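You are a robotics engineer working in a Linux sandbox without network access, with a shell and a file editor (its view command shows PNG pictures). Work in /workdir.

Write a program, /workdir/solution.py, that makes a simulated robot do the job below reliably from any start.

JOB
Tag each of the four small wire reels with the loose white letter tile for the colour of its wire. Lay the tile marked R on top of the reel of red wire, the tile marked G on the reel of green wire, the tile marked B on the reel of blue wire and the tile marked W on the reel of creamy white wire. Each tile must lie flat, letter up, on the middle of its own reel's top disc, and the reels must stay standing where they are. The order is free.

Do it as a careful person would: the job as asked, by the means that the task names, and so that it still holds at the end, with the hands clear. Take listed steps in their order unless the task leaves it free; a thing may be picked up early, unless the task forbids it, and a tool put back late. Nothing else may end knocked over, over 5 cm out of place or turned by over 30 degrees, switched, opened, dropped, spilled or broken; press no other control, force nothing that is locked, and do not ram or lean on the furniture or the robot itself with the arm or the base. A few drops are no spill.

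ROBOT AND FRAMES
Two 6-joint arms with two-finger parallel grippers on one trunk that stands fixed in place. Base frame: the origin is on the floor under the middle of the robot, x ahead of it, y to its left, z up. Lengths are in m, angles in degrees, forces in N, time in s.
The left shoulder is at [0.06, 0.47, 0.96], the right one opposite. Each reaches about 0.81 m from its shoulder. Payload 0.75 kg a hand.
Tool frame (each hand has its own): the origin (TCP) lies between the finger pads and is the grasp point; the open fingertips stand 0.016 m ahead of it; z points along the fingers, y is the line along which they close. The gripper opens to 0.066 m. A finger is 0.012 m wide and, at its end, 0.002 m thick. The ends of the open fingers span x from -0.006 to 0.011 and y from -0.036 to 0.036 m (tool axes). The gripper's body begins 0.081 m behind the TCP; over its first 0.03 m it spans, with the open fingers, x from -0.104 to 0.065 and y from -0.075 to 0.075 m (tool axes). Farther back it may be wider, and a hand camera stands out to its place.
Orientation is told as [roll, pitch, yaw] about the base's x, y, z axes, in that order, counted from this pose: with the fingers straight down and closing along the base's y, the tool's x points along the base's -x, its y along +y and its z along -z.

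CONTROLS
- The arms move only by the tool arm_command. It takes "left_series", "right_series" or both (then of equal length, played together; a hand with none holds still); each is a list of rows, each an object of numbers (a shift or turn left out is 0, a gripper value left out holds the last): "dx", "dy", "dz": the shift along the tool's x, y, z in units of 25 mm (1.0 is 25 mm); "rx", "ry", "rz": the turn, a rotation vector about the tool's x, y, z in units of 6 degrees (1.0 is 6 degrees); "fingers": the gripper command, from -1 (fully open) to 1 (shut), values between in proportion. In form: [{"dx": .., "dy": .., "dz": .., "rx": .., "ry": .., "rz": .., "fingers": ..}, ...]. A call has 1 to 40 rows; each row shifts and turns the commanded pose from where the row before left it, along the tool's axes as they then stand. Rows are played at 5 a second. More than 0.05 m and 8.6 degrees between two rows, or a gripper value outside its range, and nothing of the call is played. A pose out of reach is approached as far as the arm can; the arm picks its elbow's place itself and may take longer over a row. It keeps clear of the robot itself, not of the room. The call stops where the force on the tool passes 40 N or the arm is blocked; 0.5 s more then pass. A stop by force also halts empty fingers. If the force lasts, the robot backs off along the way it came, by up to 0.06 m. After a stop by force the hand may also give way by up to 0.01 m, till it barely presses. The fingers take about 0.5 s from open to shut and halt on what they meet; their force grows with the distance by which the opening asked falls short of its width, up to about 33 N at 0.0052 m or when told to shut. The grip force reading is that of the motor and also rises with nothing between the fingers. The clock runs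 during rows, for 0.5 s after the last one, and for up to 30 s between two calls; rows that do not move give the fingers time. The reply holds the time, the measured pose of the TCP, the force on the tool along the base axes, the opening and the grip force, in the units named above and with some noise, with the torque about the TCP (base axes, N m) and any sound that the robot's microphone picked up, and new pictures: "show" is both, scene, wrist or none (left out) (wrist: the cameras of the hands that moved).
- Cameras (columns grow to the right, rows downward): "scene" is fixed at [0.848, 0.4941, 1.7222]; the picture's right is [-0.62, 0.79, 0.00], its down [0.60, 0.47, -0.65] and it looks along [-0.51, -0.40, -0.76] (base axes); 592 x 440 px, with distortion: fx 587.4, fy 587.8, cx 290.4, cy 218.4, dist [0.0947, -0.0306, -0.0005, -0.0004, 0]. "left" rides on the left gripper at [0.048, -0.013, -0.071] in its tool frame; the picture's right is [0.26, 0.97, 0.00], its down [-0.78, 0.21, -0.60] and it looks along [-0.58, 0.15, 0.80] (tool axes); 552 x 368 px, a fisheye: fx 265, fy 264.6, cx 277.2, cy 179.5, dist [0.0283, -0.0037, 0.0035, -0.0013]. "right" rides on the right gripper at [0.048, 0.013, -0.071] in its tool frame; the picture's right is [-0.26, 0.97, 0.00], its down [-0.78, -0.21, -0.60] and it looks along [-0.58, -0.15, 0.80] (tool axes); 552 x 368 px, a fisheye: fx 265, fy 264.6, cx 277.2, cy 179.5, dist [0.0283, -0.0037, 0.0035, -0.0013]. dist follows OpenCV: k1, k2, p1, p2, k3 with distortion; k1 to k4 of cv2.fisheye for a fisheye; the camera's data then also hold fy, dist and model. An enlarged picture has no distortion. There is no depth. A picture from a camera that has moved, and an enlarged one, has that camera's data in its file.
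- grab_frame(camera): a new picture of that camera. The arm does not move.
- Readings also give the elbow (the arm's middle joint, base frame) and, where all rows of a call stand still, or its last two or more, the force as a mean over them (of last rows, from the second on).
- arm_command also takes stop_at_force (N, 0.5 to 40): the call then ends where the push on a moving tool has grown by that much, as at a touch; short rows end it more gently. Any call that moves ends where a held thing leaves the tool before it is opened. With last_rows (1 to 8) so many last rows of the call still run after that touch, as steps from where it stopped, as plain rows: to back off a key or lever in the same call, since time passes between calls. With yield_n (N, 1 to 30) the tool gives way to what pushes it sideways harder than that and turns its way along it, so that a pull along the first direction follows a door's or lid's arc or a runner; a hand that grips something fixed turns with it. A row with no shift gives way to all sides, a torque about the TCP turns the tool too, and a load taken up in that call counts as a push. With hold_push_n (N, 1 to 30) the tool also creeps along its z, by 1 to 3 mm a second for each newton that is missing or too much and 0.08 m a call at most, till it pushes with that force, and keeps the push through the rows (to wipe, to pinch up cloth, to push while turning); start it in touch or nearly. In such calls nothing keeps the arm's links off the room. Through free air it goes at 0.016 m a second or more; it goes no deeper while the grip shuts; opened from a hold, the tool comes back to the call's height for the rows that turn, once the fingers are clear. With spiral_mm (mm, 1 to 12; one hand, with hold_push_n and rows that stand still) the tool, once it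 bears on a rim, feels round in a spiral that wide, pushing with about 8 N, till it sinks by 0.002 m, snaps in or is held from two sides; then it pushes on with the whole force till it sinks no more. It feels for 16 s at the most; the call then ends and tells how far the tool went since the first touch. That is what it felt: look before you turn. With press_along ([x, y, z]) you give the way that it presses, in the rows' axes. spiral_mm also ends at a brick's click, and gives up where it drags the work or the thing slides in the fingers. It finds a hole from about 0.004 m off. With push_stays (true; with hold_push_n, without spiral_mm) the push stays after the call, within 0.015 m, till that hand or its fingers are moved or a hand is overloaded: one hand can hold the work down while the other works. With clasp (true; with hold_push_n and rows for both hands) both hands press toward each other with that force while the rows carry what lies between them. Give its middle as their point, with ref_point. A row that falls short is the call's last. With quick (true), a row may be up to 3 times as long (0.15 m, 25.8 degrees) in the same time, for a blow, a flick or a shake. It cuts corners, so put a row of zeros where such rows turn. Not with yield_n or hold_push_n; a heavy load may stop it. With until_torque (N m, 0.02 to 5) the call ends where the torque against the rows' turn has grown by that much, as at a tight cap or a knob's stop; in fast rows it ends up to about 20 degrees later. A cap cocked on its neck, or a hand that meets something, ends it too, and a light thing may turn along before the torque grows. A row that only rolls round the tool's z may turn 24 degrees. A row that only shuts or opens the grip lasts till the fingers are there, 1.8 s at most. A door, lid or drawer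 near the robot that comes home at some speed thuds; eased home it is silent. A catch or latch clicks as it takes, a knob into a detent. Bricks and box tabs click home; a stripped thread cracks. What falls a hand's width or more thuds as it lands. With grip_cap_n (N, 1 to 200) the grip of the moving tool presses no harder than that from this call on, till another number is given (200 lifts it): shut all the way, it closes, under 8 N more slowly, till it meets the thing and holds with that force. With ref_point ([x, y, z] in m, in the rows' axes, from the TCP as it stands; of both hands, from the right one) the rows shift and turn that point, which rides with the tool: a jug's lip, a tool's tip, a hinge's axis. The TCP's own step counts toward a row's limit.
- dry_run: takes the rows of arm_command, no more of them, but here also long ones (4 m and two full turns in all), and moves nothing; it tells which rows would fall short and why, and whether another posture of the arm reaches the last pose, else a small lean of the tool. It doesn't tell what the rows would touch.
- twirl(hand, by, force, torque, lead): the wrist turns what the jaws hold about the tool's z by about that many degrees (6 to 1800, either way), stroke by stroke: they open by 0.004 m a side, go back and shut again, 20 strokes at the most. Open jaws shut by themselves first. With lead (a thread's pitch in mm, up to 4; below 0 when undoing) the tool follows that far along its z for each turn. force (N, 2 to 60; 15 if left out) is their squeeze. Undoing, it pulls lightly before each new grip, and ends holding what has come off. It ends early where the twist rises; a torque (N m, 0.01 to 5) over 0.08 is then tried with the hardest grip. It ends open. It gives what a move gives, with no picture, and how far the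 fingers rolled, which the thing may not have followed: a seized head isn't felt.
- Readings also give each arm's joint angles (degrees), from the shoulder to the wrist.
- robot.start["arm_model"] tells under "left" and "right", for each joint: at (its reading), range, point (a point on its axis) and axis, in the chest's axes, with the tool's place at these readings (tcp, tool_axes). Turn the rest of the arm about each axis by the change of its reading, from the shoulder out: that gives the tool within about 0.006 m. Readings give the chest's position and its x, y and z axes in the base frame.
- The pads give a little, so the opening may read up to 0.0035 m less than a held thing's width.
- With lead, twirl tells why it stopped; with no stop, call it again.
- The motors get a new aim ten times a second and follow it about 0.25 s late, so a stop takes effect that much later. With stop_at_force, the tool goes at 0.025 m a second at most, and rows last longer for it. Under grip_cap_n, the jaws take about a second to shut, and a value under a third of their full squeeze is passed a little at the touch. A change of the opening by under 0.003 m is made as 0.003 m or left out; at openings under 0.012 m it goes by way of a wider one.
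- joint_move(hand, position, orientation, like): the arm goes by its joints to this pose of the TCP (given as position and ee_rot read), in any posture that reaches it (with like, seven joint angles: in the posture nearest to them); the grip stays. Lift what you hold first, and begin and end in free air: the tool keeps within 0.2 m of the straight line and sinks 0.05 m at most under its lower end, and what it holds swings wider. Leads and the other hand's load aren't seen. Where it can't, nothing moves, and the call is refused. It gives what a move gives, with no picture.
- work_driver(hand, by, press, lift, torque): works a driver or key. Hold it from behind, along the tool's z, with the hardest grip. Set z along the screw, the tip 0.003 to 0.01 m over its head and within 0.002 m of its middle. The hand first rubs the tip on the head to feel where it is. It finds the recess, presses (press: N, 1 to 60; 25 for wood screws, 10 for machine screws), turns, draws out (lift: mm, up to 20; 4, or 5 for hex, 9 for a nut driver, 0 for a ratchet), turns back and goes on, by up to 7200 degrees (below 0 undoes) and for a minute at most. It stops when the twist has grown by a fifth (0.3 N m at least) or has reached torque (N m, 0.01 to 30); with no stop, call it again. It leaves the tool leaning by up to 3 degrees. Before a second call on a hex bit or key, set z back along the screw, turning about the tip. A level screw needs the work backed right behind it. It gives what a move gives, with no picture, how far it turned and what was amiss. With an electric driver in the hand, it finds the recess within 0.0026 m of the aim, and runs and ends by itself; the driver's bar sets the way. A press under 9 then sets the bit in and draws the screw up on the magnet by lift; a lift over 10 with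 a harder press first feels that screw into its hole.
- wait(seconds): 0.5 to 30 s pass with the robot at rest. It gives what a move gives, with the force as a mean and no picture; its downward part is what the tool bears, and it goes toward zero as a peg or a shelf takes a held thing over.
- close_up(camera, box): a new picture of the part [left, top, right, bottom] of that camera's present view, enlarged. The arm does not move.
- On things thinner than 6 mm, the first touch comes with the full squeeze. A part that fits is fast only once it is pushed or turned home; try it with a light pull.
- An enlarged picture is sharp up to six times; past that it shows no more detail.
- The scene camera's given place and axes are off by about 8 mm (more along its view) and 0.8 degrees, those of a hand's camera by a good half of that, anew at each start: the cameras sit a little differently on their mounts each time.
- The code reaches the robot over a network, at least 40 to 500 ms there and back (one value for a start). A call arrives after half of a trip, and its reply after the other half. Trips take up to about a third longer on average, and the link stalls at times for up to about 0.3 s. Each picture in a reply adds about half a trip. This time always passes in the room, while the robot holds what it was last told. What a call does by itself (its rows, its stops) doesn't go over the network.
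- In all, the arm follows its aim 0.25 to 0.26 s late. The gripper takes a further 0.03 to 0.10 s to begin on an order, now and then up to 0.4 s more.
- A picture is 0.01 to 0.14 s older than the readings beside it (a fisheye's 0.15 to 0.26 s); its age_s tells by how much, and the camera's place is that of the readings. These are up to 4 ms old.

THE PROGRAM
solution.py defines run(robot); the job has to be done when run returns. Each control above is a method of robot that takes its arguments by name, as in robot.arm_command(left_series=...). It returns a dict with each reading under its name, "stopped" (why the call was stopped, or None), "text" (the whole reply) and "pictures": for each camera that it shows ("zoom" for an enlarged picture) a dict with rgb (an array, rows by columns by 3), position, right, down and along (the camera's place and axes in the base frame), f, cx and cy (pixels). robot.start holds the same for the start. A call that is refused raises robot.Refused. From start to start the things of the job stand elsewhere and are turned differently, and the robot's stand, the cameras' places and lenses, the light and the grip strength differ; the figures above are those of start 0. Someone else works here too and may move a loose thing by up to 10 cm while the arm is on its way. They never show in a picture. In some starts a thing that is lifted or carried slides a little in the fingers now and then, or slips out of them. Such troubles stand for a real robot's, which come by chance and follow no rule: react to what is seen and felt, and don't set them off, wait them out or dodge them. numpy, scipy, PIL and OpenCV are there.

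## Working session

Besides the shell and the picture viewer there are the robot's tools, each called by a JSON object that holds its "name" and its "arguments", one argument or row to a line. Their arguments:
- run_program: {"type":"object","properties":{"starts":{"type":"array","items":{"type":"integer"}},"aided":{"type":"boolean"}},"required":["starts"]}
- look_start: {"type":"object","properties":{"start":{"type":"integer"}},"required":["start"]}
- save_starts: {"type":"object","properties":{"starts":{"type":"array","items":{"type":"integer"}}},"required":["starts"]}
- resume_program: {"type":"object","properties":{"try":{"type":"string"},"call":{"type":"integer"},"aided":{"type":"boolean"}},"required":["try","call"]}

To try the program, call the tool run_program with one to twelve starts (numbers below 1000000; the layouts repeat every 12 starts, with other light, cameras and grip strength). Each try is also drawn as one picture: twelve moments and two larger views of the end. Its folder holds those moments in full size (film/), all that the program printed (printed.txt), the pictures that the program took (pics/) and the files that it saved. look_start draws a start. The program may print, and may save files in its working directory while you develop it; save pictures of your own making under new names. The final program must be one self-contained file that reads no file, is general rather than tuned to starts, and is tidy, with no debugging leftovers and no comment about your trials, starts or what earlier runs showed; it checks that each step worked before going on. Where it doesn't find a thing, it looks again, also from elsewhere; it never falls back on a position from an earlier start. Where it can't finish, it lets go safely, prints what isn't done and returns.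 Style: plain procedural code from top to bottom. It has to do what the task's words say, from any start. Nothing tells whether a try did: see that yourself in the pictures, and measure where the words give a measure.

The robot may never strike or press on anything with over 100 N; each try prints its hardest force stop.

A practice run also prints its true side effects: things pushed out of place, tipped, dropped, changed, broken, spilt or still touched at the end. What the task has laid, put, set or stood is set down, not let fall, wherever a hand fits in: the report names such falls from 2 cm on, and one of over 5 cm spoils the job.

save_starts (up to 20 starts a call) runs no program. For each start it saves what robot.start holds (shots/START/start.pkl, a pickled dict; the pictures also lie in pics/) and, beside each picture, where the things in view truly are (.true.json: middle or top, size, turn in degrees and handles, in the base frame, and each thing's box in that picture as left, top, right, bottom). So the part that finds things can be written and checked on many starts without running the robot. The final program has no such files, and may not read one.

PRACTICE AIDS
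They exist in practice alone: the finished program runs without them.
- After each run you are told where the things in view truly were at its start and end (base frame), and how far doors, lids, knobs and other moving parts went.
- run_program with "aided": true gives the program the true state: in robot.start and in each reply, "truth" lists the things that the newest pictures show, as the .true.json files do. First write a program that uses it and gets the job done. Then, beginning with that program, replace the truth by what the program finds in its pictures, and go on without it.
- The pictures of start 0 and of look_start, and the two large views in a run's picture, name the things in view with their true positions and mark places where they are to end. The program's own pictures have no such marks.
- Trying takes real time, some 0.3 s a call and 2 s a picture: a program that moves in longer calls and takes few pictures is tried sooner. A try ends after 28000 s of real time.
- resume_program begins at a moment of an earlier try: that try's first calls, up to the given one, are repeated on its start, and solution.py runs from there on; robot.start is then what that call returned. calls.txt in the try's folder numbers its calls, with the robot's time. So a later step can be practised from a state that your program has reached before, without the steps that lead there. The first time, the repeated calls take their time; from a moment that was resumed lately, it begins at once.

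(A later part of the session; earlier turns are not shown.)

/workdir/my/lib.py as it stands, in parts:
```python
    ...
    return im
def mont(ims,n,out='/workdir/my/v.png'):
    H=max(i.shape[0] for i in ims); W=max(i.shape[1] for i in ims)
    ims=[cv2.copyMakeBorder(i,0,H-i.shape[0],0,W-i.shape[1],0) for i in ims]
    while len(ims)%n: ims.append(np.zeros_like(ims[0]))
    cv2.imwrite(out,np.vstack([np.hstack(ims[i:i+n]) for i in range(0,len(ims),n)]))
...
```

```bash
cd /workdir; cat src/a_base.py src/f_room.py src/g_plan.py
```

```text
"""Lay each letter tile on the reel that holds wire of its colour.

The hand cameras measure everything. Tiles and reels have known shapes, so fitting their
outlines tells both where they are and how the hand truly stands above the board. A tile is
pinched across its width with both fingertips on the board, carried low and set on its reel.
Lengths are in metres and angles in radians, unless a name says otherwise.
"""
import functools
import itertools

import cv2
import numpy as np
from scipy.ndimage import map_coordinates
from scipy.optimize import linear_sum_assignment
from scipy.spatial.transform import Rotation

DEG = np.pi / 180
UP = np.array([0.0, 0.0, 1.0])
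FINGERS_DOWN = np.diag([-1.0, 1.0, -1.0])

# The things.
BOARD_Z = 0.72
TILE_LENGTH, TILE_WIDTH, TILE_THICK = 0.062, 0.0319, 0.0012
REEL_RADIUS, REEL_HEIGHT, DISC_THICK, WIRE_RADIUS = 0.0343, 0.043, 0.003, 0.030
TOP_Z = BOARD_Z + REEL_HEIGHT

# The furniture, measured back from the board's front edge. The piano stands on feet, with a
# gap beneath it, and rises in steps: where each begins, and its height.
PIANO_FRONT, PIANO_GAP = 0.134, 0.022
PIANO_STEPS = [(PIANO_FRONT, 0.092), (0.148, 0.108), (0.198, 0.122)]
BOX_FRONT, BOX_HEIGHT = 0.091, 0.225

# The gripper. A hand's pose is that of the point midway between its fingertips' ends.
TIP_AHEAD, FULL_OPENING = 0.016, 0.066
TIP_HALF_WIDTH, TIP_THICK = 0.005, 0.0016
FLARE_NEAR, FLARE_FAR, FLARE_OUT, FLARE_IN = 0.198, 0.360, 0.439, 0.0985


# ------------------------------------------------------------------ geometry

def turn_by(vector):
    return Rotation.from_rotvec(vector).as_matrix()


def turn_between(first, second):
    """The rotation vector, in the outer frame, that turns first into second."""
    return Rotation.from_matrix(second @ first.T).as_rotvec()


def heading(vector):
    return np.arctan2(vector[1], vector[0])


def wrapped(angle, period=2 * np.pi):
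    return (angle + period / 2) % period - period / 2


def unit(vectors):
    return vectors / (np.linalg.norm(vectors, axis=-1, keepdims=True) + 1e-12)


def pose(position, axes=np.eye(3)):
    matrix = np.eye(4)
    matrix[:3, :3], matrix[:3, 3] = axes, position
    return matrix


def flat_pose(x, y, z, yaw=0.0):
    return pose([x, y, z], turn_by(UP * yaw))


def inverse(frame):
    return pose(-frame[:3, 3] @ frame[:3, :3], frame[:3, :3].T)


def outward(frame, points):
    """Points given in a frame, in the outer frame."""
    return points @ frame[:3, :3].T + frame[:3, 3]


def inward(frame, points):
    """Points of the outer frame, in the given frame."""
    return (points - frame[:3, 3]) @ frame[:3, :3]


def nudged(frame, step):
    """A pose shifted by step[:3] and turned about its own origin by step[3:]."""
    return pose(frame[:3, 3] + step[:3], turn_by(step[3:]) @ frame[:3, :3])


def step_between(first, second):
    return np.r_[second[:3, 3] - first[:3, 3], turn_between(first[:3, :3], second[:3, :3])]


def raised(frame, height):
    return pose(frame[:3, 3] + UP * height, frame[:3, :3])


def distance(first, second):
    """The level distance between two poses."""
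    return np.linalg.norm(first[:2, 3] - second[:2, 3])


# ------------------------------------------------------------------ room for the hand

# The robot's own stand.
STAND_FRONT, STAND_Z = 0.21, 0.84
# The hand's body as blocks: x from and to, half the width, height above the tips from and to.
HAND_BLOCKS = [(-0.033, 0.033, 0.076, 0.089, 0.125), (0.02, 0.068, 0.04, 0.08, 0.125),
               (-0.106, -0.033, 0.028, 0.107, 0.14), (-0.12, 0.045, 0.045, 0.125, 0.22)]
# The gaps that the hand likes to keep.
WANTED_GAP = {"furniture": 0.02, "reel": 0.009, "tile": 0.004}


def block_edges(low, high, spacing=0.015):
    """Points along the twelve edges of a block."""
    corners = np.array(list(itertools.product(*zip(low, high))))
    return np.vstack([np.linspace(first, second, int(np.linalg.norm(second - first) / spacing) + 2)
                      for first, second in itertools.combinations(corners, 2) if np.sum(first != second) == 1])


BODY_POINTS = np.vstack([block_edges((x_from, -half, -top), (x_to, half, -bottom))
                         for x_from, x_to, half, bottom, top in HAND_BLOCKS])
TILE_POINTS = block_edges((-TILE_LENGTH / 2, -TILE_WIDTH / 2, 0), (TILE_LENGTH / 2, TILE_WIDTH / 2, 0), 0.002)


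@functools.lru_cache
def hand_points(opening):
    heights = [*np.arange(0, 0.056, 0.0025), 0.065, 0.075, 0.089]
    sections = [finger_section(height, opening, side) for height in heights for side in (-1, 1)]
    return np.vstack([BODY_POINTS] + [np.linspace(section[:2], section[2:], 5).reshape(-1, 3) for section in sections])


def outside(*overhangs):
    """The distance to a block, from how far a point lies beyond each of its faces; below 0 inside."""
    overhangs = np.array(overhangs)
    return np.linalg.norm(np.maximum(overhangs, 0), axis=0) + np.minimum(overhangs.max(axis=0), 0)


def gap_to(thing, points):
    x, y, z = inward(thing["pose"], points).T
    if thing["kind"] == "reel":
        return outside(np.hypot(x, y) - REEL_RADIUS, z - REEL_HEIGHT)
    return outside(abs(x) - TILE_LENGTH / 2, abs(y) - TILE_WIDTH / 2, z - TILE_THICK)


def furniture_gap(scene, points):
    x, y, z = inward(scene["board"], points).T
    gaps = [outside(front - x, z - height) for front, height in PIANO_STEPS]
    gaps += [outside(BOX_FRONT - x, y - scene["box"], z - BOX_HEIGHT),
             outside(points[:, 0] - STAND_FRONT, points[:, 2] - STAND_Z)]
    return np.min(gaps)


def room(scene, hand_poses, opening, spared=()):
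    """The least gap around the hand at these poses, as a share of the wanted one, 1 at the most."""
    points = np.vstack([outward(hand_pose, hand_points(opening)) for hand_pose in hand_poses])
    shares = [1, furniture_gap(scene, points) / WANTED_GAP["furniture"]]
    low = points[points[:, 2] < TOP_Z + 0.02]
    shares += [gap_to(thing, low).min() / WANTED_GAP[thing["kind"]] for thing in all_things(scene)
               if len(low) and not any(thing is other for other in spared)]
    return min(shares)


# ------------------------------------------------------------------ planning

CARRY_GAP = 0.008
RELEASE_OPENING = 0.046
LEAST_ROOM = 0.25
SLIDE_COST, SECOND_SLIDE_COST = 4.0, 20.0


def reel_under(scene, tile):
    """The reel that a tile lies on, or None."""
    if tile["pose"][2, 3] < TOP_Z - 0.01:
        return None
    return min(scene["reel"].values(), key=lambda reel: distance(reel["pose"], tile["pose"]), default=None)


def at_height(hand_pose, z):
    return raised(hand_pose, z - hand_pose[2, 3])


def reach_cost(hand, hand_poses):
    spare = min(spare_reach(hand, hand_pose) for hand_pose in hand_poses)
    return np.inf if spare < 0.005 else 3 * max(1 - spare / 0.05, 0) ** 2


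def room_cost(share):
    return np.inf if share < LEAST_ROOM else 20 * (1 - share) ** 2


def failure_cost(scene, hand_pose):
    """Grows with each failed attempt at a similar pose, so that another way gets its turn."""
    steps = [step_between(failed, hand_pose) / np.repeat([0.02, 20 * DEG], 3) for failed in scene["failed"]]
    return sum(1.5 * np.exp(-step @ step) for step in steps)


def sight_cost(scene, hand, hand_pose, opening, tile):
    """Grows where, on the way down to a pose, the camera shows too little of a tile to steer by."""
    counts = []
    for above in (hand_pose, raised(hand_pose, 0.05)):
        view = dict(hand["lens"], pose=above @ hand["mount"], board=scene["board"],
                    hidden=np.zeros_like(hand["lens"]["hidden"]))
        hide_fingers(view, above, opening)
        on_an_end = abs(outline(view, tile, scene["reel"].values())[0][:, 0]) > 0.03
        counts += [np.sum(on_an_end), np.sum(~on_an_end)]
    return np.interp(min(counts), (5, 10, 16), (20, 3, 0)) if min(counts) >= 5 else np.inf


def grasps_on(tile):
    """Hand poses that pinch a tile across its width, each with its opening and a cost."""
    for way, lean, shift in itertools.product((0, np.pi), np.arange(-6, 31, 6) * DEG, np.arange(-3, 4) * 0.007):
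        yaw = wrapped(heading(tile["pose"][:3, 0]) + way)
        x, y, z = outward(tile["pose"], np.array([shift, 0, 0]))
        cost = ((lean - 4 * DEG) / (12 * DEG)) ** 2 + (shift / 0.014) ** 2 + (yaw / (80 * DEG)) ** 2
        for opening, tightness in ((0.044, 0), (0.040, 0.7), (0.037, 2.5)):
            yield upright(x, y, z + TIP_HALF_WIDTH * abs(np.sin(lean)), yaw, lean), opening, cost + tightness


def lowest_point(hand_pose, held):
    """The height of the lowest point of the fingertips and the tile between them."""
    return min(outward(hand_pose @ held, TILE_POINTS)[:, 2].min(),
               hand_pose[2, 3] - TIP_HALF_WIDTH * abs(hand_pose[2, 0]))


def over_reel(axes, held, reel, gap):
    """The hand pose with these axes that holds a tile over a reel's middle, with this gap."""
    x, y, _ = reel["pose"][:3, 3] - axes @ held[:3, 3]
    return pose([x, y, TOP_Z + gap - lowest_point(pose([0, 0, 0], axes), held)], axes)


def plan_placing(scene, hand, start, held, reel, spared):
    """The hand pose that sets a held tile on its reel, as level as may be, and its cost; or None."""
    best = None, np.inf
    normal = (start @ held)[:3, 2]
    tilt = unit(np.cross(normal, UP)) * np.arccos(min(normal[2], 1))
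    options = [((swing / 60) ** 2 + 4 * (1 - levelling), swing * DEG, levelling) for swing in range(-150, 151, 15)
               for levelling in ((1, 0.75, 0.5, 0.25, 0) if np.linalg.norm(tilt) > 3 * DEG else (1,))]
    for cost, swing, levelling in sorted(options):
        if cost >= best[1]:
            break
        goal = over_reel(turn_by(UP * swing) @ turn_by(levelling * tilt) @ start[:3, :3], held, reel, 0)
        cost += (yaw_of(goal) / (80 * DEG)) ** 2 + reach_cost(hand, [goal, raised(goal, 0.03)])
        cost += 10 * (abs(lean_of(goal) - 10 * DEG) > 26 * DEG)
        if cost < best[1]:
            way = poses_between(*(at_height(end, TOP_Z + CARRY_GAP) for end in (start, goal)), 0.03, 20 * DEG)
            cost += room_cost(room(scene, [goal], RELEASE_OPENING, [reel, *spared]))
            cost += room_cost(room(scene, way, 0.034, all_things(scene)))
            best = min(best, (goal, cost), key=lambda option: option[1])
    return best


def plan_transfer(scene, hands, tile):
    """The best way to take a tile and set it on its reel with one hand, or None."""
    best = {"cost": np.inf}
    spared = [tile, reel_under(scene, tile)]
    for grasp, opening, cost in sorted(grasps_on(tile), key=lambda option: option[2]):
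        if cost >= best["cost"]:
            break
        tips = inward(scene["board"], outward(grasp, np.array([[0, -0.02, 0], [0, 0.02, 0]])))
        cost += np.interp(tips[:, 0].min(), (0, 0.012), (12, 0)) + failure_cost(scene, grasp)
        cost += room_cost(room(scene, [grasp, raised(grasp, 0.02)], opening, spared))
        for hand in hands:
            total = cost + reach_cost(hand, [grasp, raised(grasp, 0.06)])
            if total < best["cost"]:
                total += sight_cost(scene, hand, grasp, opening, tile)
            if total < best["cost"]:
                held = inverse(grasp) @ tile["pose"]
                total += plan_placing(scene, hand, grasp, held, scene["reel"][tile["name"]], [tile])[1]
            if total < best["cost"]:
                best = {"cost": total, "hand": hand, "tile": tile, "pose": grasp, "opening": opening, "shift": None}
    return best if best["cost"] < np.inf else None


def shifts_around(lengths, count):
    return [length * np.array([np.cos(angle), np.sin(angle), 0, 0, 0, 0])
            for length in lengths for angle in np.arange(count) * 2 * np.pi / count]


def tile_gaps(scene, tile, shift):
    """The gaps between a shifted tile and each other thing on its level."""
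    points = outward(nudged(tile["pose"], shift), TILE_POINTS)
    return np.array([gap_to(other, points * [1, 1, 0] + UP * other["pose"][2, 3]).min()
                     if other is not tile and abs(other["pose"][2, 3] - tile["pose"][2, 3]) < 0.01 else 1.0
                     for other in all_things(scene)])


def slides_freely(scene, tile, shift):
    """Whether a tile can slide that way without pushing anything or leaving the board."""
    allowed = np.minimum(tile_gaps(scene, tile, np.zeros(6)) - 0.0003, 0.002)
    steps = np.linspace(0, 1, int(np.linalg.norm(shift) / 0.006) + 2)[1:]
    before, after = (outward(nudged(tile["pose"], share * shift), TILE_POINTS) for share in (0, 1))
    return (inward(scene["board"], after)[:, 0].min() > min(inward(scene["board"], before)[:, 0].min(), 0.004) - 0.001
            and furniture_gap(scene, after) > min(furniture_gap(scene, before), 0.003) - 0.001
            and all(np.all(tile_gaps(scene, tile, share * shift) > allowed) for share in steps))


def plan_backing_off(scene, tile, grasp):
    """A short level shift after which a pinched tile rises clear of the reels' top discs."""
    is_reel = np.array([thing["kind"] == "reel" for thing in all_things(scene)])
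    spared = [tile, reel_under(scene, tile)]

    def cost(shift):
        share = min(tile_gaps(scene, tile, shift)[is_reel].min() / WANTED_GAP["reel"],
                    room(scene, [nudged(grasp, shift)], TILE_WIDTH, spared))
        return 20 * (1 - share) ** 2 + np.linalg.norm(shift) / 0.006

    shifts = [shift for shift in shifts_around((0.004, 0.008, 0.013), 12) if slides_freely(scene, tile, shift)]
    return min([np.zeros(6)] + shifts, key=cost)


def presses_on(scene, hands, tile):
    """The ways to press the shut fingers' near corner on a tile, the easiest first."""
    presses = []
    for along, across, yaw, lean in itertools.product(np.arange(-2, 3) * 0.012, (0, 0.009, -0.009),
                                                      np.arange(-90, 91, 22.5) * DEG, np.arange(4, 37, 8) * DEG):
        spot = outward(tile["pose"], np.array([along, across, TILE_THICK]))
        press = upright(*spot, yaw, lean) @ pose([-TIP_HALF_WIDTH, 0, 0])
        cost = (along / 0.025) ** 2 + (across / 0.009) ** 2 + (yaw / (80 * DEG)) ** 2 + (lean / (24 * DEG)) ** 2
        cost += 4 * (inward(scene["board"], spot)[0] < 0.012) + failure_cost(scene, press)
        least = cost + room_cost(room(scene, [press], 0.0, [tile]))
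        presses += [{"cost": cost, "least": least + reach_cost(hand, [press]), "hand": hand, "tile": tile,
                     "pose": press, "opening": 0.0} for hand in hands]
    best = []
    for press in sorted(presses, key=lambda press: press["least"]):
        if press["least"] == np.inf or len(best) == 60:
            break
        sight = sight_cost(scene, press["hand"], press["pose"], 0.0, tile)
        if sight < np.inf:
            best.append(dict(press, cost=press["cost"] + sight, least=press["least"] + sight))
    return sorted(best, key=lambda press: press["least"])


def plan_press(scene, presses, shift):
    """The best of these presses for sliding their tile by a shift, or None."""
    best = {"cost": np.inf}
    for press in presses:
        if press["least"] >= best["cost"]:
            break
        way = [press["pose"]] + poses_between(press["pose"], nudged(press["pose"], shift), 0.02)
        cost = press["cost"] + reach_cost(press["hand"], way + [raised(press["pose"], 0.06)])
        cost += room_cost(room(scene, way, 0.0, [press["tile"]]))
        if cost < best["cost"]:
            best = dict(press, cost=cost, shift=shift)
    return best if best["cost"] < np.inf else None


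def after_slide(scene, tile, shift):
    """The scene and the tile as they will be after a slide."""
    moved = dict(tile, pose=nudged(tile["pose"], shift))
    return dict(scene, tile={**scene["tile"], tile["name"]: moved}), moved


def free_shifts(scene, tile):
    """The shifts that a tile can make, each with a rough cost, the most promising first."""
    options = []
    for shift in shifts_around((0.012, 0.024, 0.036, 0.05, 0.07), 16):
        if slides_freely(scene, tile, shift):
            x, y, z = tile["pose"][:3, 3] + shift[:3]
            yaw = wrapped(heading(tile["pose"][:3, 0]), np.pi)
            share = max(room(scene, [upright(x, y, z, yaw, lean * DEG)], 0.044, [tile]) for lean in (6, 16))
            options.append((20 * (1 - share) ** 2 + np.linalg.norm(shift) / 0.03, shift))
    return sorted(options, key=lambda option: option[0])


def plan_slide(scene, hands, tile):
    """The best way to slide a tile to where it is easier to take, or None.

    Where one slide is not enough, it is the first of two.
    """
    if reel_under(scene, tile):
        return None
    presses = presses_on(scene, hands, tile)
    slides = (plan_press(scene, presses, shift) for _, shift in free_shifts(scene, tile))
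    slides, again = itertools.tee(slide for slide in slides if slide)

    def taking_cost(slide):
        later, moved = after_slide(scene, tile, slide["shift"])
        return (plan_transfer(later, hands, moved) or {"cost": np.inf})["cost"]

    def sliding_on_cost(slide):
        shifts = free_shifts(*after_slide(scene, tile, slide["shift"]))
        return SECOND_SLIDE_COST + (shifts[0][0] if shifts else np.inf)

    for options, cost_after in ((itertools.islice(slides, 6), taking_cost), (again, sliding_on_cost)):
        plans = [dict(slide, cost=SLIDE_COST + slide["cost"] + np.linalg.norm(slide["shift"]) / 0.03
                      + cost_after(slide)) for slide in options]
        if any(plan["cost"] < np.inf for plan in plans):
            return min(plans, key=lambda plan: plan["cost"])
    return None


def choose_plan(scene, hands, tiles):
    """The easiest transfer of one of these tiles, or a slide where that is easier; or None."""
    plans = [plan for plan in (plan_transfer(scene, hands, tile) for tile in tiles) if plan]
    if all(plan["cost"] > SLIDE_COST + 1 for plan in plans):
        plans += [plan for plan in (plan_slide(scene, hands, tile) for tile in tiles) if plan]
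    return min(plans, key=lambda plan: plan["cost"], default=None)
```

```bash
cd /workdir; cat src/d_move.py src/h_act.py
```

```text
# ------------------------------------------------------------------ the arms

WRIST_BEHIND, WRIST_REACH = 0.216, 0.598
REST_SLACK = np.array([0.002] * 3 + [0.3 * DEG] * 3)
IN_THE_FINGERS = np.array([0.004, 0.004, 0.002, 0.1, 0.1, 0.1])


def upright(x, y, z, yaw=0.0, lean=0.0):
    """A hand pose with the fingers down. With lean, the wrist tips toward its camera's side."""
    return pose([x, y, z], turn_by(UP * yaw) @ turn_by([0, -lean, 0]) @ FINGERS_DOWN)


def yaw_of(hand_pose):
    return heading(-hand_pose[:3, 0])


def lean_of(hand_pose):
    return np.arctan2(-hand_pose[2, 0], -hand_pose[2, 2])


def poses_between(first, second, stride, turn=5 * DEG):
    """Poses along the straight way, the first left out; the wrist turns through straight ahead."""
    yaws = yaw_of(first), yaw_of(second)
    leans = [turn_by(-UP * yaw) @ end[:3, :3] for yaw, end in zip(yaws, (first, second))]
    shift, swing, tip = second[:3, 3] - first[:3, 3], yaws[1] - yaws[0], turn_between(*leans)
    count = int(np.ceil(max(np.linalg.norm(shift) / stride, (abs(swing) + np.linalg.norm(tip)) / turn, 1)))
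    return [pose(first[:3, 3] + share * shift,
                 turn_by(UP * (yaws[0] + share * swing)) @ turn_by(share * tip) @ leans[0])
            for share in np.arange(1, count + 1) / count]


def arm_of(start, side):
    """The six turning joints of an arm and its hand's pose at the start, in the base frame."""
    model = start["arm_model"][side]
    turning = [number for number, (low, high) in enumerate(model["range"]) if high > low]
    chest = pose(start["chest position"], np.transpose(start["chest axes"]))
    tool = pose(model["tcp"], Rotation.from_matrix(np.transpose(model["tool_axes"])).as_matrix())
    return {"turning": turning, "angles": np.array(model["at"])[turning] * DEG,
            "points": outward(chest, np.array(model["point"])[turning]),
            "axes": unit(np.array(model["axis"])[turning] @ chest[:3, :3].T),
            "hand": chest @ tool @ pose([0, 0, TIP_AHEAD])}


def pose_at(arm, joints):
    """The hand's pose at these joint angles, and how it changes with each of them."""
    link, points, axes = np.eye(4), [], []
    for point, axis, angle in zip(arm["points"], arm["axes"], joints - arm["angles"]):
        points.append(outward(link, point))
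        axes.append(link[:3, :3] @ axis)
        turn = turn_by(axis * angle)
        link = link @ pose(point - turn @ point, turn)
    reached = link @ arm["hand"]
    return reached, np.c_[np.cross(axes, reached[:3, 3] - points), axes].T


def joints_for(arm, goal, joints):
    """The joint angles, near the given ones, that bring the hand to a pose or closest to it."""
    for _ in range(12):
        reached, slope = pose_at(arm, joints)
        miss = step_between(reached, goal)
        if abs(miss).max() < 2e-5:
            break
        joints = joints + np.linalg.solve(slope.T @ slope + 2e-4 * np.eye(6), slope.T @ miss)
    return joints


def spare_reach(hand, hand_pose):
    """How much farther the arm could stretch; below 0 where a pose is out of its reach."""
    to_wrist = outward(hand_pose, -UP * WRIST_BEHIND) - hand["arm"]["points"][1]
    if abs(yaw_of(hand_pose)) > 115 * DEG or abs(yaw_of(hand_pose) - heading(to_wrist)) > 150 * DEG:
        return -1.0
    return WRIST_REACH - np.linalg.norm(to_wrist)


def within_reach(hand, hand_pose, spare=0.0):
    """The pose, drawn toward the shoulder on the level till the arm has so much reach to spare."""
    to_wrist = outward(hand_pose, -UP * WRIST_BEHIND) - hand["arm"]["points"][1]
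    excess = np.linalg.norm(to_wrist[:2]) - np.sqrt((WRIST_REACH - spare) ** 2 - to_wrist[2] ** 2)
    return nudged(hand_pose, np.r_[-unit(to_wrist[:2]) * max(excess, 0), 0, 0, 0, 0])


def dead_band(hand):
    """Half of the lag that friction gives each joint; the shoulder's grows with its load."""
    stretch = np.linalg.norm(hand["read"][:2, 3] - hand["arm"]["points"][1, :2])
    return np.array([0.07, 0.33 + 1.6 * stretch, 0.3, 0.05, 0.12, 0.08]) * DEG


def take_readings(hand, reply):
    side = hand["side"]
    axes = Rotation.from_euler("xyz", reply[side + "_ee_rot"], degrees=True).as_matrix() @ FINGERS_DOWN
    hand["read"] = pose(np.array(reply[side + "_position"]) + TIP_AHEAD * axes[:, 2], axes)
    angles = np.array(reply[side + "_joint angles"])[hand["arm"]["turning"]] * DEG
    hand["joints"] = joints_for(hand["arm"], hand["read"], angles)
    hand["opening"] = reply[side + "_gripper_width"]


def new_hand(robot, side):
    """A hand's state.

    "read" is its pose by the motors and "aim" the pose that it was last told. It truly stands
    elsewhere: its joints are off by "offsets", and "rest" is what they leave unexplained.
    "taken up" tells where in its dead band each joint is, from -1 to 1. "lens" is a view of its
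    camera, "mount" the camera's pose on the hand, and "held" that of a tile in the fingers.
    """
    hand = {"robot": robot, "side": side, "arm": arm_of(robot.start, side), "held": None,
            "offsets": np.zeros(6), "rest": np.zeros(6), "taken up": np.zeros(6)}
    take_readings(hand, robot.start)
    hand["aim"] = hand["read"]
    hand["lens"] = view_of(robot.start["pictures"][side])
    hand["mount"] = inverse(hand["read"]) @ hand["lens"]["pose"]
    return hand


def drift_at(hand, joints):
    """The step from the hand's pose by the motors to its true pose, at these joint angles."""
    return hand["rest"] + step_between(*(pose_at(hand["arm"], joints + off)[0] for off in (0, hand["offsets"])))


def true_pose(hand, moment=None):
    """Where the hand is believed to be, now or at the moment of a view."""
    moment = moment or hand
    return nudged(moment["read"], drift_at(hand, moment["joints"]))


def learn_drift(hand, view):
    """Shares out between joints and rest how far a fitted view lies from where it was expected."""
    seen = view["pose"] @ inverse(hand["mount"])
    slope = pose_at(hand["arm"], view["joints"])[1] * DEG
    miss = step_between(true_pose(hand, view), seen)
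    hand["offsets"] += slope.T @ np.linalg.solve(slope @ slope.T + np.diag(REST_SLACK ** 2), miss) * DEG
    hand["rest"] += step_between(view["read"], seen) - drift_at(hand, view["joints"])


def play(hand, aims, opening=None, rest=0, **options):
    """Sends the hand's aim through these poses, a row each, then rests so many rows."""
    robot, to_tcp = hand["robot"], pose([0, 0, -TIP_AHEAD])
    aims = [hand["aim"]] + aims
    aims += aims[-1:] * rest
    rows = []
    for before, after in zip(aims, aims[1:]):
        step = step_between(np.eye(4), inverse(before @ to_tcp) @ after @ to_tcp)
        step = np.round(step / np.repeat([0.025, 6 * DEG], 3), 9)
        rows.append(dict(zip(("dx", "dy", "dz", "rx", "ry", "rz"), step.tolist())))
    if opening is not None:
        rows[0]["fingers"] = float(np.clip(1 - 2 * opening / FULL_OPENING, -1, 1))
    for first in range(0, len(rows), 40):
        try:
            reply = robot.arm_command(**{hand["side"] + "_series": rows[first:first + 40]}, **options)
        except robot.Refused as refusal:
            print("The robot refused a move:", refusal)
            return {"stopped": "refused"}
        take_readings(hand, reply)
        if reply["stopped"]:
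            hand["aim"], hand["taken up"] = hand["read"], np.zeros(6)
            break
        hand["aim"] = aims[min(first + 40, len(rows))]
    return reply


def move(hand, goals, stride=0.02, **options):
    """Moves straight through true poses, in one go. Tells whether the move ran to its end.

    Each joint keeps the lag that it has behind its aim. Where it reverses, its aim first crosses
    its dead band, so that all joints set off together.
    """
    arm, joints, band = hand["arm"], hand["joints"], dead_band(hand)
    lag = joints_for(arm, hand["aim"], joints) - joints - hand["taken up"] * band
    path, aims = [true_pose(hand)], []
    for goal in goals:
        path += poses_between(path[-1], goal, stride)
    for wanted in path[1:]:
        before = joints
        for _ in range(2):
            joints = joints_for(arm, within_reach(hand, nudged(wanted, -drift_at(hand, joints))), joints)
        taken_up = np.clip(hand["taken up"] + (joints - before) / (0.13 * DEG), -1, 1)
        if max(abs(taken_up - hand["taken up"]) * band) > 0.4 * DEG:
            aims += [pose_at(arm, before + lag + taken_up * band)[0]] * 2
        aims.append(pose_at(arm, joints + lag + taken_up * band)[0])
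        hand["taken up"] = taken_up
    return not play(hand, aims, **options)["stopped"]


def creep(hand, goal, leg):
    """Moves to a true pose in short legs, so that each makes up for the error of the last."""
    return all(move(hand, [stop], 0.008) for stop in poses_between(true_pose(hand), goal, leg, 30 * DEG))


def reach_height(hand, goal, within):
    """Moves to a true pose and corrects till its height is right; tells whether it is."""
    for _ in range(5):
        if not move(hand, [goal], 0.006):
            return False
        if abs(true_pose(hand)[2, 3] - goal[2, 3]) < within:
            return True
    return False


def rise_to(hand, goal):
    """Makes sure that the hand is about as high as a true pose, or higher; tells whether it is."""
    for _ in range(5):
        if true_pose(hand)[2, 3] > goal[2, 3] - 0.002:
            return True
        if not move(hand, [goal], 0.006):
            return False
    return False


def holding(hand):
    return abs(hand["opening"] - TILE_WIDTH) < 0.004


def photograph(hand):
    """A picture of the hand's camera, taken at rest."""
    view = view_of(play(hand, [], rest=1, show="wrist")["pictures"][hand["side"]])
    return dict(view, read=hand["read"], joints=hand["joints"])


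def measure_held(view, hand_pose, held):
    """The pose of the tile in the fingers, which may have slid along them or swung between them."""
    best = {"pose": hand_pose @ held, "match": 0}
    for swing, slide in itertools.product((0, 15, -15, 30, -30), (0, 0.01, -0.01, 0.02, -0.02)):
        guess = hand_pose @ pose([0, 0, 0], turn_by([0, swing * DEG, 0])) @ pose([slide, 0, 0]) @ held
        tile = {"kind": "tile", "pose": guess, "slack": IN_THE_FINGERS}
        fit_outlines(view, np.zeros(6), [tile], [0.006, 0.004, 0.003, 0.002, 0.001, 0.0005])
        if well_matched(tile) and tile["match"] > best["match"] + 0.03:
            best = tile
        if best["match"] > 0.9:
            break
    note("held", best["match"], swing, slide, step_between(hand_pose @ held, best["pose"]), np.arccos(min(best["pose"][2, 2], 1)) / DEG)  # DEBUG
    return inverse(hand_pose) @ best["pose"]


def place_view(scene, hand, view):
    """Puts a view where the hand is believed to have been, and measures and masks what it holds."""
    believed = true_pose(hand, view)
    view.update(pose=believed @ hand["mount"], board=scene["board"])
    hide_fingers(view, believed, hand["opening"])
    if hand["held"] is not None:
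        hand["held"] = measure_held(view, believed, hand["held"])
        hide(view, outward(believed @ hand["held"], TILE_POINTS))
    return view


# ------------------------------------------------------------------ looking

PARKED = {"left": upright(0.26, 0.40, 0.96), "right": upright(0.26, -0.36, 0.96)}
SURVEY_YS = {"left": (0.34, 0.27, 0.17, 0.09), "right": (-0.03, -0.10, -0.19, -0.27)}
SURVEY_YAW = {"left": -15 * DEG, "right": 15 * DEG}


def go_to(scene, hand, goal, **options):
    """Travels above the reels to a true pose, by the lowest way that keeps clear of the furniture."""
    start = true_pose(hand)
    ways = []
    for z in (TOP_Z + 0.025, 0.83, 0.88, 0.96):
        z = max(z, start[2, 3], goal[2, 3])
        ways.append([within_reach(hand, at_height(end, z), 0.01) for end in (start, goal)])

    def room_on(way):
        return round(room(scene, poses_between(*way, 0.025, 15 * DEG), FULL_OPENING), 1)

    way = max(ways, key=room_on) if scene["board"] is not None else ways[0]
    return move(hand, way + [goal], **options)


def park(scene, hand):
    if distance(true_pose(hand), PARKED[hand["side"]]) > 0.03:
        go_to(scene, hand, PARKED[hand["side"]])


def make_way_for(scene, hands, hand):
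    for other in hands:
        if other is not hand:
            park(scene, other)


def look(scene, hand):
    return take_in(scene, hand, photograph(hand), 0.005)


def track(scene, hand, target):
    """Measures the hand's pose against one thing. Tells whether that and the reels near it stayed put."""
    view = place_view(scene, hand, photograph(hand))
    near = [other for other in all_things(scene) if other is not target and other["seen"]
            and distance(other["pose"], target["pose"]) < 0.13]
    things = [dict(target, slack=np.zeros(6))] + [dict(other, slack=ON_THE_LEVEL / 8) for other in near]
    fit_outlines(view, np.array([0.003] * 3 + [1 * DEG] * 3), things, [0.004, 0.003, 0.002, 0.001, 0.001])
    note("track", " ".join("%s%s:%.2f/%d/%d" % (t["kind"][0], t["name"], t["match"], t["pinned"], t["shown"]) for t in things), step_between(true_pose(hand), view["pose"] @ inverse(hand["mount"])))  # DEBUG
    target["seen"] = well_matched(things[0], 4)
    for known, fitted in zip(near, things[1:]):
        known["seen"] = known["kind"] == "tile" or fitted["shown"] < 40 or fitted["match"] > 0.3
    if target["seen"]:
        learn_drift(hand, view)
    return all(thing["seen"] for thing in [target] + near)


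def survey(scene, hands):
    """Finds each camera's place on its hand and makes a first map. Tells whether that worked."""
    for hand in hands:
        park(scene, hand)
    sightings = []
    for hand in hands:
        side, views, mount = hand["side"], [], None
        for xs in ((0.26, 0.33, 0.27, 0.34), (0.30, 0.24, 0.31, 0.25)):
            for x, y in zip(xs, SURVEY_YS[side]):
                move(hand, [upright(x, y, 0.90, SURVEY_YAW[side])], opening=FULL_OPENING)
                views.append(photograph(hand))
            mount = find_mount(views, hand["mount"], hand["opening"])
            if mount is not None:
                break
        park(scene, hand)
        if mount is None:
            return False
        note("mount", side, step_between(hand["mount"], mount))  # DEBUG
        hand["mount"] = mount
        for view in views:
            if take_in(scene, hand, view, 0.015):
                sightings.append((hand, view))
                anchor_map(scene, sightings)
    if sightings:
        measure_furniture(scene, [view for _, view in sightings])
    return bool(sightings)


def look_around(scene, hands):
    """Looks from one place after another till every tile and reel has been seen or is given up."""
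    def behind(thing):
        return upright(thing["pose"][0, 3] - 0.06, thing["pose"][1, 3], 0.86)

    edge = scene["board"][0, 3]
    places = [upright(edge + depth, y, z, 0, lean * DEG) for y in np.arange(-0.26, 0.45, 0.07)
              for depth, z, lean in ((-0.02, 0.89, 0), (0.04, 0.89, 0), (0.02, 0.80, 15))]
    places += [behind(thing) for thing in all_things(scene) if not thing["seen"]]
    places = [place for place in places if room(scene, [place], FULL_OPENING) > 0.7]
    scene["lost"] = [key for key in scene["lost"] if not is_seen(scene, *key)]
    while True:
        sought = [(kind, name) for name in "WBGR" for kind in ("reel", "tile")
                  if not is_seen(scene, kind, name) and (kind, name) not in scene["lost"]]
        if not (sought and places):
            scene["lost"] += sought
            return
        kind, name = sought[0]
        if name in scene[kind]:
            places.sort(key=lambda place: distance(place, behind(scene[kind][name])))
        place = places.pop(0)
        hand = max(hands, key=lambda hand: spare_reach(hand, place))
        make_way_for(scene, hands, hand)
        go_to(scene, hand, within_reach(hand, place, 0.03), opening=FULL_OPENING)
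        look(scene, hand)


def viewpoint(hand_pose):
    """A pose above and behind one at a tile, from which the camera shows the tile whole."""
    back = unit(hand_pose[:3, 0] * [1, 1, 0])
    return nudged(hand_pose, np.r_[0.068 * UP + back * (0.018 - 0.06 * hand_pose[2, 0]), 0, 0, 0])


def inspect(scene, hand, hand_pose, opening):
    """Takes a close look at what lies at a pose."""
    closest = viewpoint(hand_pose)
    goal = closest if room(scene, [closest], opening) > 0.6 else raised(hand_pose, 0.068)
    go_to(scene, hand, within_reach(hand, goal, 0.01), opening=opening)
    look(scene, hand)


# ------------------------------------------------------------------ handling tiles

GRIP_FORCE = 12


def touch_down(scene, hand, tile, goal, leeway):
    """Lowers the fingertips onto a pose at a tile, correcting on the way. Tells whether they got there."""
    def step_to(height, stride):
        arrived = move(hand, [raised(goal, height)], stride) and track(scene, hand, tile)
        note("down", height, step_between(goal, true_pose(hand)), hand["force"])  # DEBUG
        return arrived and true_pose(hand)[2, 3] - goal[2, 3] < 1.2 * max(height, 0) + 0.007

    if not all(step_to(height, 0.006) for height in (0.052, 0.035, 0.02, 0.01, 0.004)):
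        return False
    for _ in range(4):
        if abs(inward(goal, true_pose(hand)[:3, 3])[1]) > leeway and not step_to(0.003, 0.003):
            return False
    for depth in (0.0025, 0.0015, 0.0015):
        if not step_to(-depth, 0.003):
            return False
        if true_pose(hand)[2, 3] < goal[2, 3] + 0.0005:
            return True
    return False


def let_go(hand, opening):
    """Opens the fingers and rises straight up, clear of the reels."""
    play(hand, [], opening=opening, rest=3)
    hand["held"] = None
    here = true_pose(hand)
    if here[2, 3] < TOP_Z + 0.02:
        rise_to(hand, raised(here, 0.008))
        creep(hand, at_height(here, TOP_Z + 0.028), 0.025)


def slide(scene, plan):
    """Presses the shut fingers on a tile and draws it along the board. Tells whether it moved along."""
    hand, tile, press = plan["hand"], plan["tile"], plan["pose"]
    play(hand, [], opening=0.0, rest=6, grip_cap_n=GRIP_FORCE)
    if touch_down(scene, hand, tile, press, 0.002):
        play(hand, [raised(hand["aim"], -0.004)])
        creep(hand, raised(nudged(press, plan["shift"]), -0.0015), 0.013)
        note("slid", step_between(nudged(press, plan["shift"]), true_pose(hand)), hand["force"])  # DEBUG
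    end = true_pose(hand)
    let_go(hand, 0.0)
    tile["seen"] = False
    inspect(scene, hand, end, 0.05)
    return distance(scene["tile"].get(tile["name"], tile)["pose"], tile["pose"]) > np.linalg.norm(plan["shift"]) / 2


def carry_height(hand, hand_pose):
    """The pose at which both the fingertips and the held tile pass over the reels."""
    return raised(hand_pose, TOP_Z + CARRY_GAP - lowest_point(hand_pose, hand["held"]))


def pinch(hand):
    """Shuts the fingers, easing off the ground where that holds them back. Tells whether they hold a tile."""
    play(hand, [], opening=0.0, rest=7, grip_cap_n=GRIP_FORCE)
    for _ in range(3):
        note("shut", hand["opening"])  # DEBUG
        if hand["opening"] > TILE_WIDTH + 0.0015:
            play(hand, [raised(hand["aim"], 0.002)], opening=0.0, rest=5, grip_cap_n=GRIP_FORCE + 6)
    return holding(hand)


def pick_up(scene, plan):
    """Pinches a tile and lifts it clear of what is around it. Tells whether the hand has it."""
    hand, tile, grasp = plan["hand"], plan["tile"], plan["pose"]
    back_off = plan_backing_off(scene, tile, grasp)
    if not (touch_down(scene, hand, tile, grasp, (plan["opening"] - TILE_WIDTH) / 2 - 0.0015) and pinch(hand)):
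        return False
    hand["held"] = inverse(grasp) @ tile["pose"]
    hand["held"][0, 3] += inward(true_pose(hand), grasp[:3, 3])[0]
    del scene["tile"][tile["name"]]
    clear = nudged(grasp, back_off)
    if back_off.any() and not move(hand, [raised(clear, 0.001)], 0.003):
        return False
    return (reach_height(hand, raised(clear, 0.012), 0.006)
            and creep(hand, carry_height(hand, clear), 0.02) and holding(hand))


def lower_onto(scene, hand, reel, axes):
    """Centres the held tile just above a reel and lowers it. Tells whether it got there.

    The fingertips stop just short of the disc, since the reel would slide along with them.
    A tile that hangs askew goes down till the disc has swung it nearly level.
    """
    for _ in range(5):
        if not (move(hand, [over_reel(axes, hand["held"], reel, 0.006)], 0.003) and track(scene, hand, reel)):
            return False
        note("set", step_between(over_reel(axes, hand["held"], reel, 0), true_pose(hand)), hand["held"][:3, 3])  # DEBUG
        if distance(true_pose(hand) @ hand["held"], reel["pose"]) < 0.002:
            break
    goal = over_reel(axes, hand["held"], reel, 0.0025)
    goal = raised(goal, min(TOP_Z + 0.01 - (goal @ hand["held"])[2, 3], 0))
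    for _ in range(3):
        if not move(hand, [goal], 0.002):
            return False
        note("set down", step_between(raised(goal, -0.0025), true_pose(hand)), hand["force"])  # DEBUG
        if true_pose(hand)[2, 3] < goal[2, 3] + 0.0015:
            break
    return holding(hand)


def lay_on_reel(scene, hand, name):
    """Carries the held tile onto its reel; plans anew where the reel moves or the tile turns in the fingers."""
    for _ in range(4):
        if not (holding(hand) and rise_to(hand, carry_height(hand, true_pose(hand)))):
            return False
        look(scene, hand)
        reel, held, start = scene["reel"].get(name), hand["held"], true_pose(hand)
        goal = plan_placing(scene, hand, start, held, reel, [])[0] if is_seen(scene, "reel", name) else None
        if goal is None:
            return False
        z = max(carry_height(hand, end)[2, 3] for end in (start, goal))
        if (rise_to(hand, at_height(start, z)) and creep(hand, at_height(goal, z), 0.025) and track(scene, hand, reel)
                and np.linalg.norm(step_between(held, hand["held"])[3:]) < 5 * DEG
                and lower_onto(scene, hand, reel, goal[:3, :3])):
            return True
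    return False


def put_back(hand, grasp):
    """Lowers the held tile onto the place where it was taken."""
    if distance(true_pose(hand), grasp) > 0.015:
        rise_to(hand, carry_height(hand, true_pose(hand)))
        creep(hand, carry_height(hand, grasp), 0.025)
    creep(hand, raised(grasp, 0.004), 0.015)
    reach_height(hand, raised(grasp, 0.0005), 0.0015)


def transfer(scene, plan):
    """Takes a tile and lays it on its reel, or else sets it down again. Tells whether it is on its reel."""
    hand, tile = plan["hand"], plan["tile"]
    name = tile["name"]
    placed = pick_up(scene, plan) and lay_on_reel(scene, hand, name)
    note("placed", placed, hand["opening"])  # DEBUG
    if not placed and hand["held"] is not None and holding(hand):
        put_back(hand, plan["pose"])
    end = true_pose(hand)
    last = tile["pose"] if hand["held"] is None else end @ hand["held"]
    lies = flat_pose(*last[:2, 3], TOP_Z if placed else tile["pose"][2, 3], heading(last[:3, 0]))
    scene["tile"][name] = dict(tile, pose=lies, seen=False, quality=0)
    let_go(hand, RELEASE_OPENING if placed else plan["opening"])
    inspect(scene, hand, end, 0.05)
    return is_tagged(scene, name)


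# ------------------------------------------------------------------ the job

def is_tagged(scene, name):
    tile, reel = scene["tile"].get(name), scene["reel"].get(name)
    return (is_seen(scene, "tile", name) and is_seen(scene, "reel", name) and reel_under(scene, tile) is reel
            and distance(tile["pose"], reel["pose"]) < 0.005)


def waiting(scene, names):
    """Those of the named tiles that have been found, like their reels, but do not lie on them yet."""
    return [scene["tile"][name] for name in names
            if is_seen(scene, "tile", name) and is_seen(scene, "reel", name) and not is_tagged(scene, name)]


def do_next_step(scene, hands):
    """Works on one tile that is not on its reel yet. Tells whether there was anything to do."""
    draft = choose_plan(scene, hands, waiting(scene, NAMES))
    if draft is None:
        return False
    hand = draft["hand"]
    make_way_for(scene, hands, hand)
    draft["tile"]["seen"] = False
    inspect(scene, hand, draft["pose"], draft["opening"] or 0.05)
    plan = choose_plan(scene, [hand], waiting(scene, [draft["tile"]["name"]]))
    note("plan", draft["tile"]["name"], hand["side"], draft["cost"], plan and (plan["cost"], yaw_of(plan["pose"]) / DEG, lean_of(plan["pose"]) / DEG, plan["opening"], plan["shift"]))  # DEBUG
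    if plan is None:
        scene["failed"].append(draft["pose"])
    elif same_place(plan["tile"], draft["tile"], 0.015):
        go_to(scene, hand, raised(plan["pose"], 0.068), opening=plan["opening"], grip_cap_n=GRIP_FORCE)
        if not (transfer if plan["shift"] is None else slide)(scene, plan):
            scene["failed"].append(plan["pose"])
    return True


def tag_reels(scene, hands):
    checked = False
    for _ in range(30):
        look_around(scene, hands)
        note_map(scene, hands)  # DEBUG
        if do_next_step(scene, hands):
            checked = False
        elif checked:
            return
        else:
            for thing in all_things(scene):
                thing["seen"] = False
            scene["lost"], checked = [], True


def run(robot):
    hands = [new_hand(robot, side) for side in ("left", "right")]
    scene = new_scene()
    if survey(scene, hands):
        tag_reels(scene, hands)
    for hand in hands:
        let_go(hand, RELEASE_OPENING)
        park(scene, hand)
    missing = [name for name in NAMES if not is_tagged(scene, name)]
    print("Not on their reels: tiles " + ", ".join(missing) if missing else "All four reels are tagged.")
```

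```bash
cd /workdir; ls runs/016_start130/pics | sed -n 1,200p | tr '\n' ' '; cat my/pics.py | head -40
```

```text
000_left.json 000_left.png 000_right.json 000_right.png 000_scene.json 000_scene.png 005_left.json 005_left.png 007_left.json 007_left.png 010_left.json 010_left.png 012_left.json 012_left.png 018_right.json 018_right.png 020_right.json 020_right.png 023_right.json 023_right.png 025_right.json 025_right.png 030_left.json 030_left.png 034_left.json 034_left.png 036_left.json 036_left.png 039_left.json 039_left.png 041_left.json 041_left.png 043_left.json 043_left.png 046_left.json 046_left.png 056_left.json 056_left.png 061_left.json 061_left.png 063_left.json 063_left.png 070_left.json 070_left.png 075_right.json 075_right.png 078_right.json 078_right.png 081_right.json 081_right.png 083_right.json 083_right.png 085_right.json 085_right.png 092_right.json 092_right.png 096_left.json 096_left.png 099_left.json 099_left.png 104_left.json 104_left.png 106_left.json 106_left.png 108_left.json 108_left.png 110_left.json 110_left.png 112_left.json 112_left.png 115_left.json 115_left.png 128_left.json 128_left.png 130_left.json 130_left.png 134_left.json 134_left.png 136_left.json 136_left.png 138_left.json 138_left.png 140_left.json 140_left.png 142_left.json 142_left.png 144_left.json 144_left.png 151_left.json 151_left.png 158_left.json 158_left.png 160_left.json 160_left.png 166_left.json 166_left.png 170_right.json 170_right.png 174_right.json 174_right.png 176_right.json 176_right.png 178_right.json 178_right.png 180_right.json 180_right.png 182_right.json 182_right.png 184_right.json 184_right.png 191_right.json 191_right.png 197_right.json 197_right.png 199_right.json 199_right.png 206_right.json 206_right.png 210_left.json 210_left.png 213_left.json 213_left.png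 215_left.json 215_left.png 217_left.json 217_left.png 219_left.json 219_left.png 221_left.json 221_left.png 223_left.json 223_left.png 231_left.json 231_left.png 236_left.json 236_left.png 237_left.json 237_left.png 255_left.json 255_left.png 259_right.json 259_right.png 263_left.json 263_left.png 266_left.json 266_left.png 268_left.json 268_left.png 270_left.json 270_left.png 272_left.json 272_left.png 274_left.json 274_left.png 276_left.json 276_left.png 283_left.json 283_left.png 291_left.json 291_left.png 294_left.json 294_left.png 315_left.json 315_left.png 319_right.json 319_right.png 321_right.json 321_right.png 323_right.json 323_right.png 325_right.json 325_right.png 327_right.json 327_right.png 330_right.json 330_right.png 332_right.json 332_right.png 334_right.json 334_right.png 336_right.json 336_right.png 338_right.json 338_right.png 342_left.json 342_left.png 344_left.json 344_left.png 346_left.json 346_left.png 349_right.json 349_right.png 351_right.json 351_right.png 355_left.json 355_left.png 357_left.json 357_left.png 359_left.json 359_left.png import sys; sys.path.insert(0,'/workdir/my')
from lib import *
ims=[]
for a in sys.argv[2:]:
    if a.startswith('runs'): R=replay(a); d=a; continue
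    s,v,H=load(R[int(a)],False); T=[]
    if s['held'] is not None:
        hide_fingers(v,H,s['opening']); T=[dict(kind='tile',pose=H@measure_held(v,H,s['held']))]; v['hidden']*=0
    im=draw(v,T,0.65); cv2.putText(im,d.split('start')[-1]+' #'+a,(5,15),0,0.5,(0,255,255),1); ims.append(im)
mont(ims,int(sys.argv[1]))
```

```bash
cd /workdir; cat > my/mp.py <<'E'
import sys, cv2, numpy as np
# mp.py ncols scale dir names...
n=int(sys.argv[1]); sc=float(sys.argv[2]); d=sys.argv[3]; ims=[]
for a in sys.argv[4:]:
    im=cv2.imread(f'{d}/{a}.png'); im=cv2.resize(im,(int(552*sc),int(368*sc)),interpolation=cv2.INTER_AREA); cv2.putText(im,a,(5,15),0,0.5,(0,255,255),1); ims.append(im)
while len(ims)%n: ims.append(ims[0]*0)
cv2.imwrite('/workdir/my/v.png',np.vstack([np.hstack(ims[i:i+n]) for i in range(0,len(ims),n)]))
E
python3 my/mp.py 3 0.9 runs/016_start130/pics 210_left 223_left 231_left 236_left 237_left 276_left 283_left 291_left 294_left
```

```text
(no output)
```

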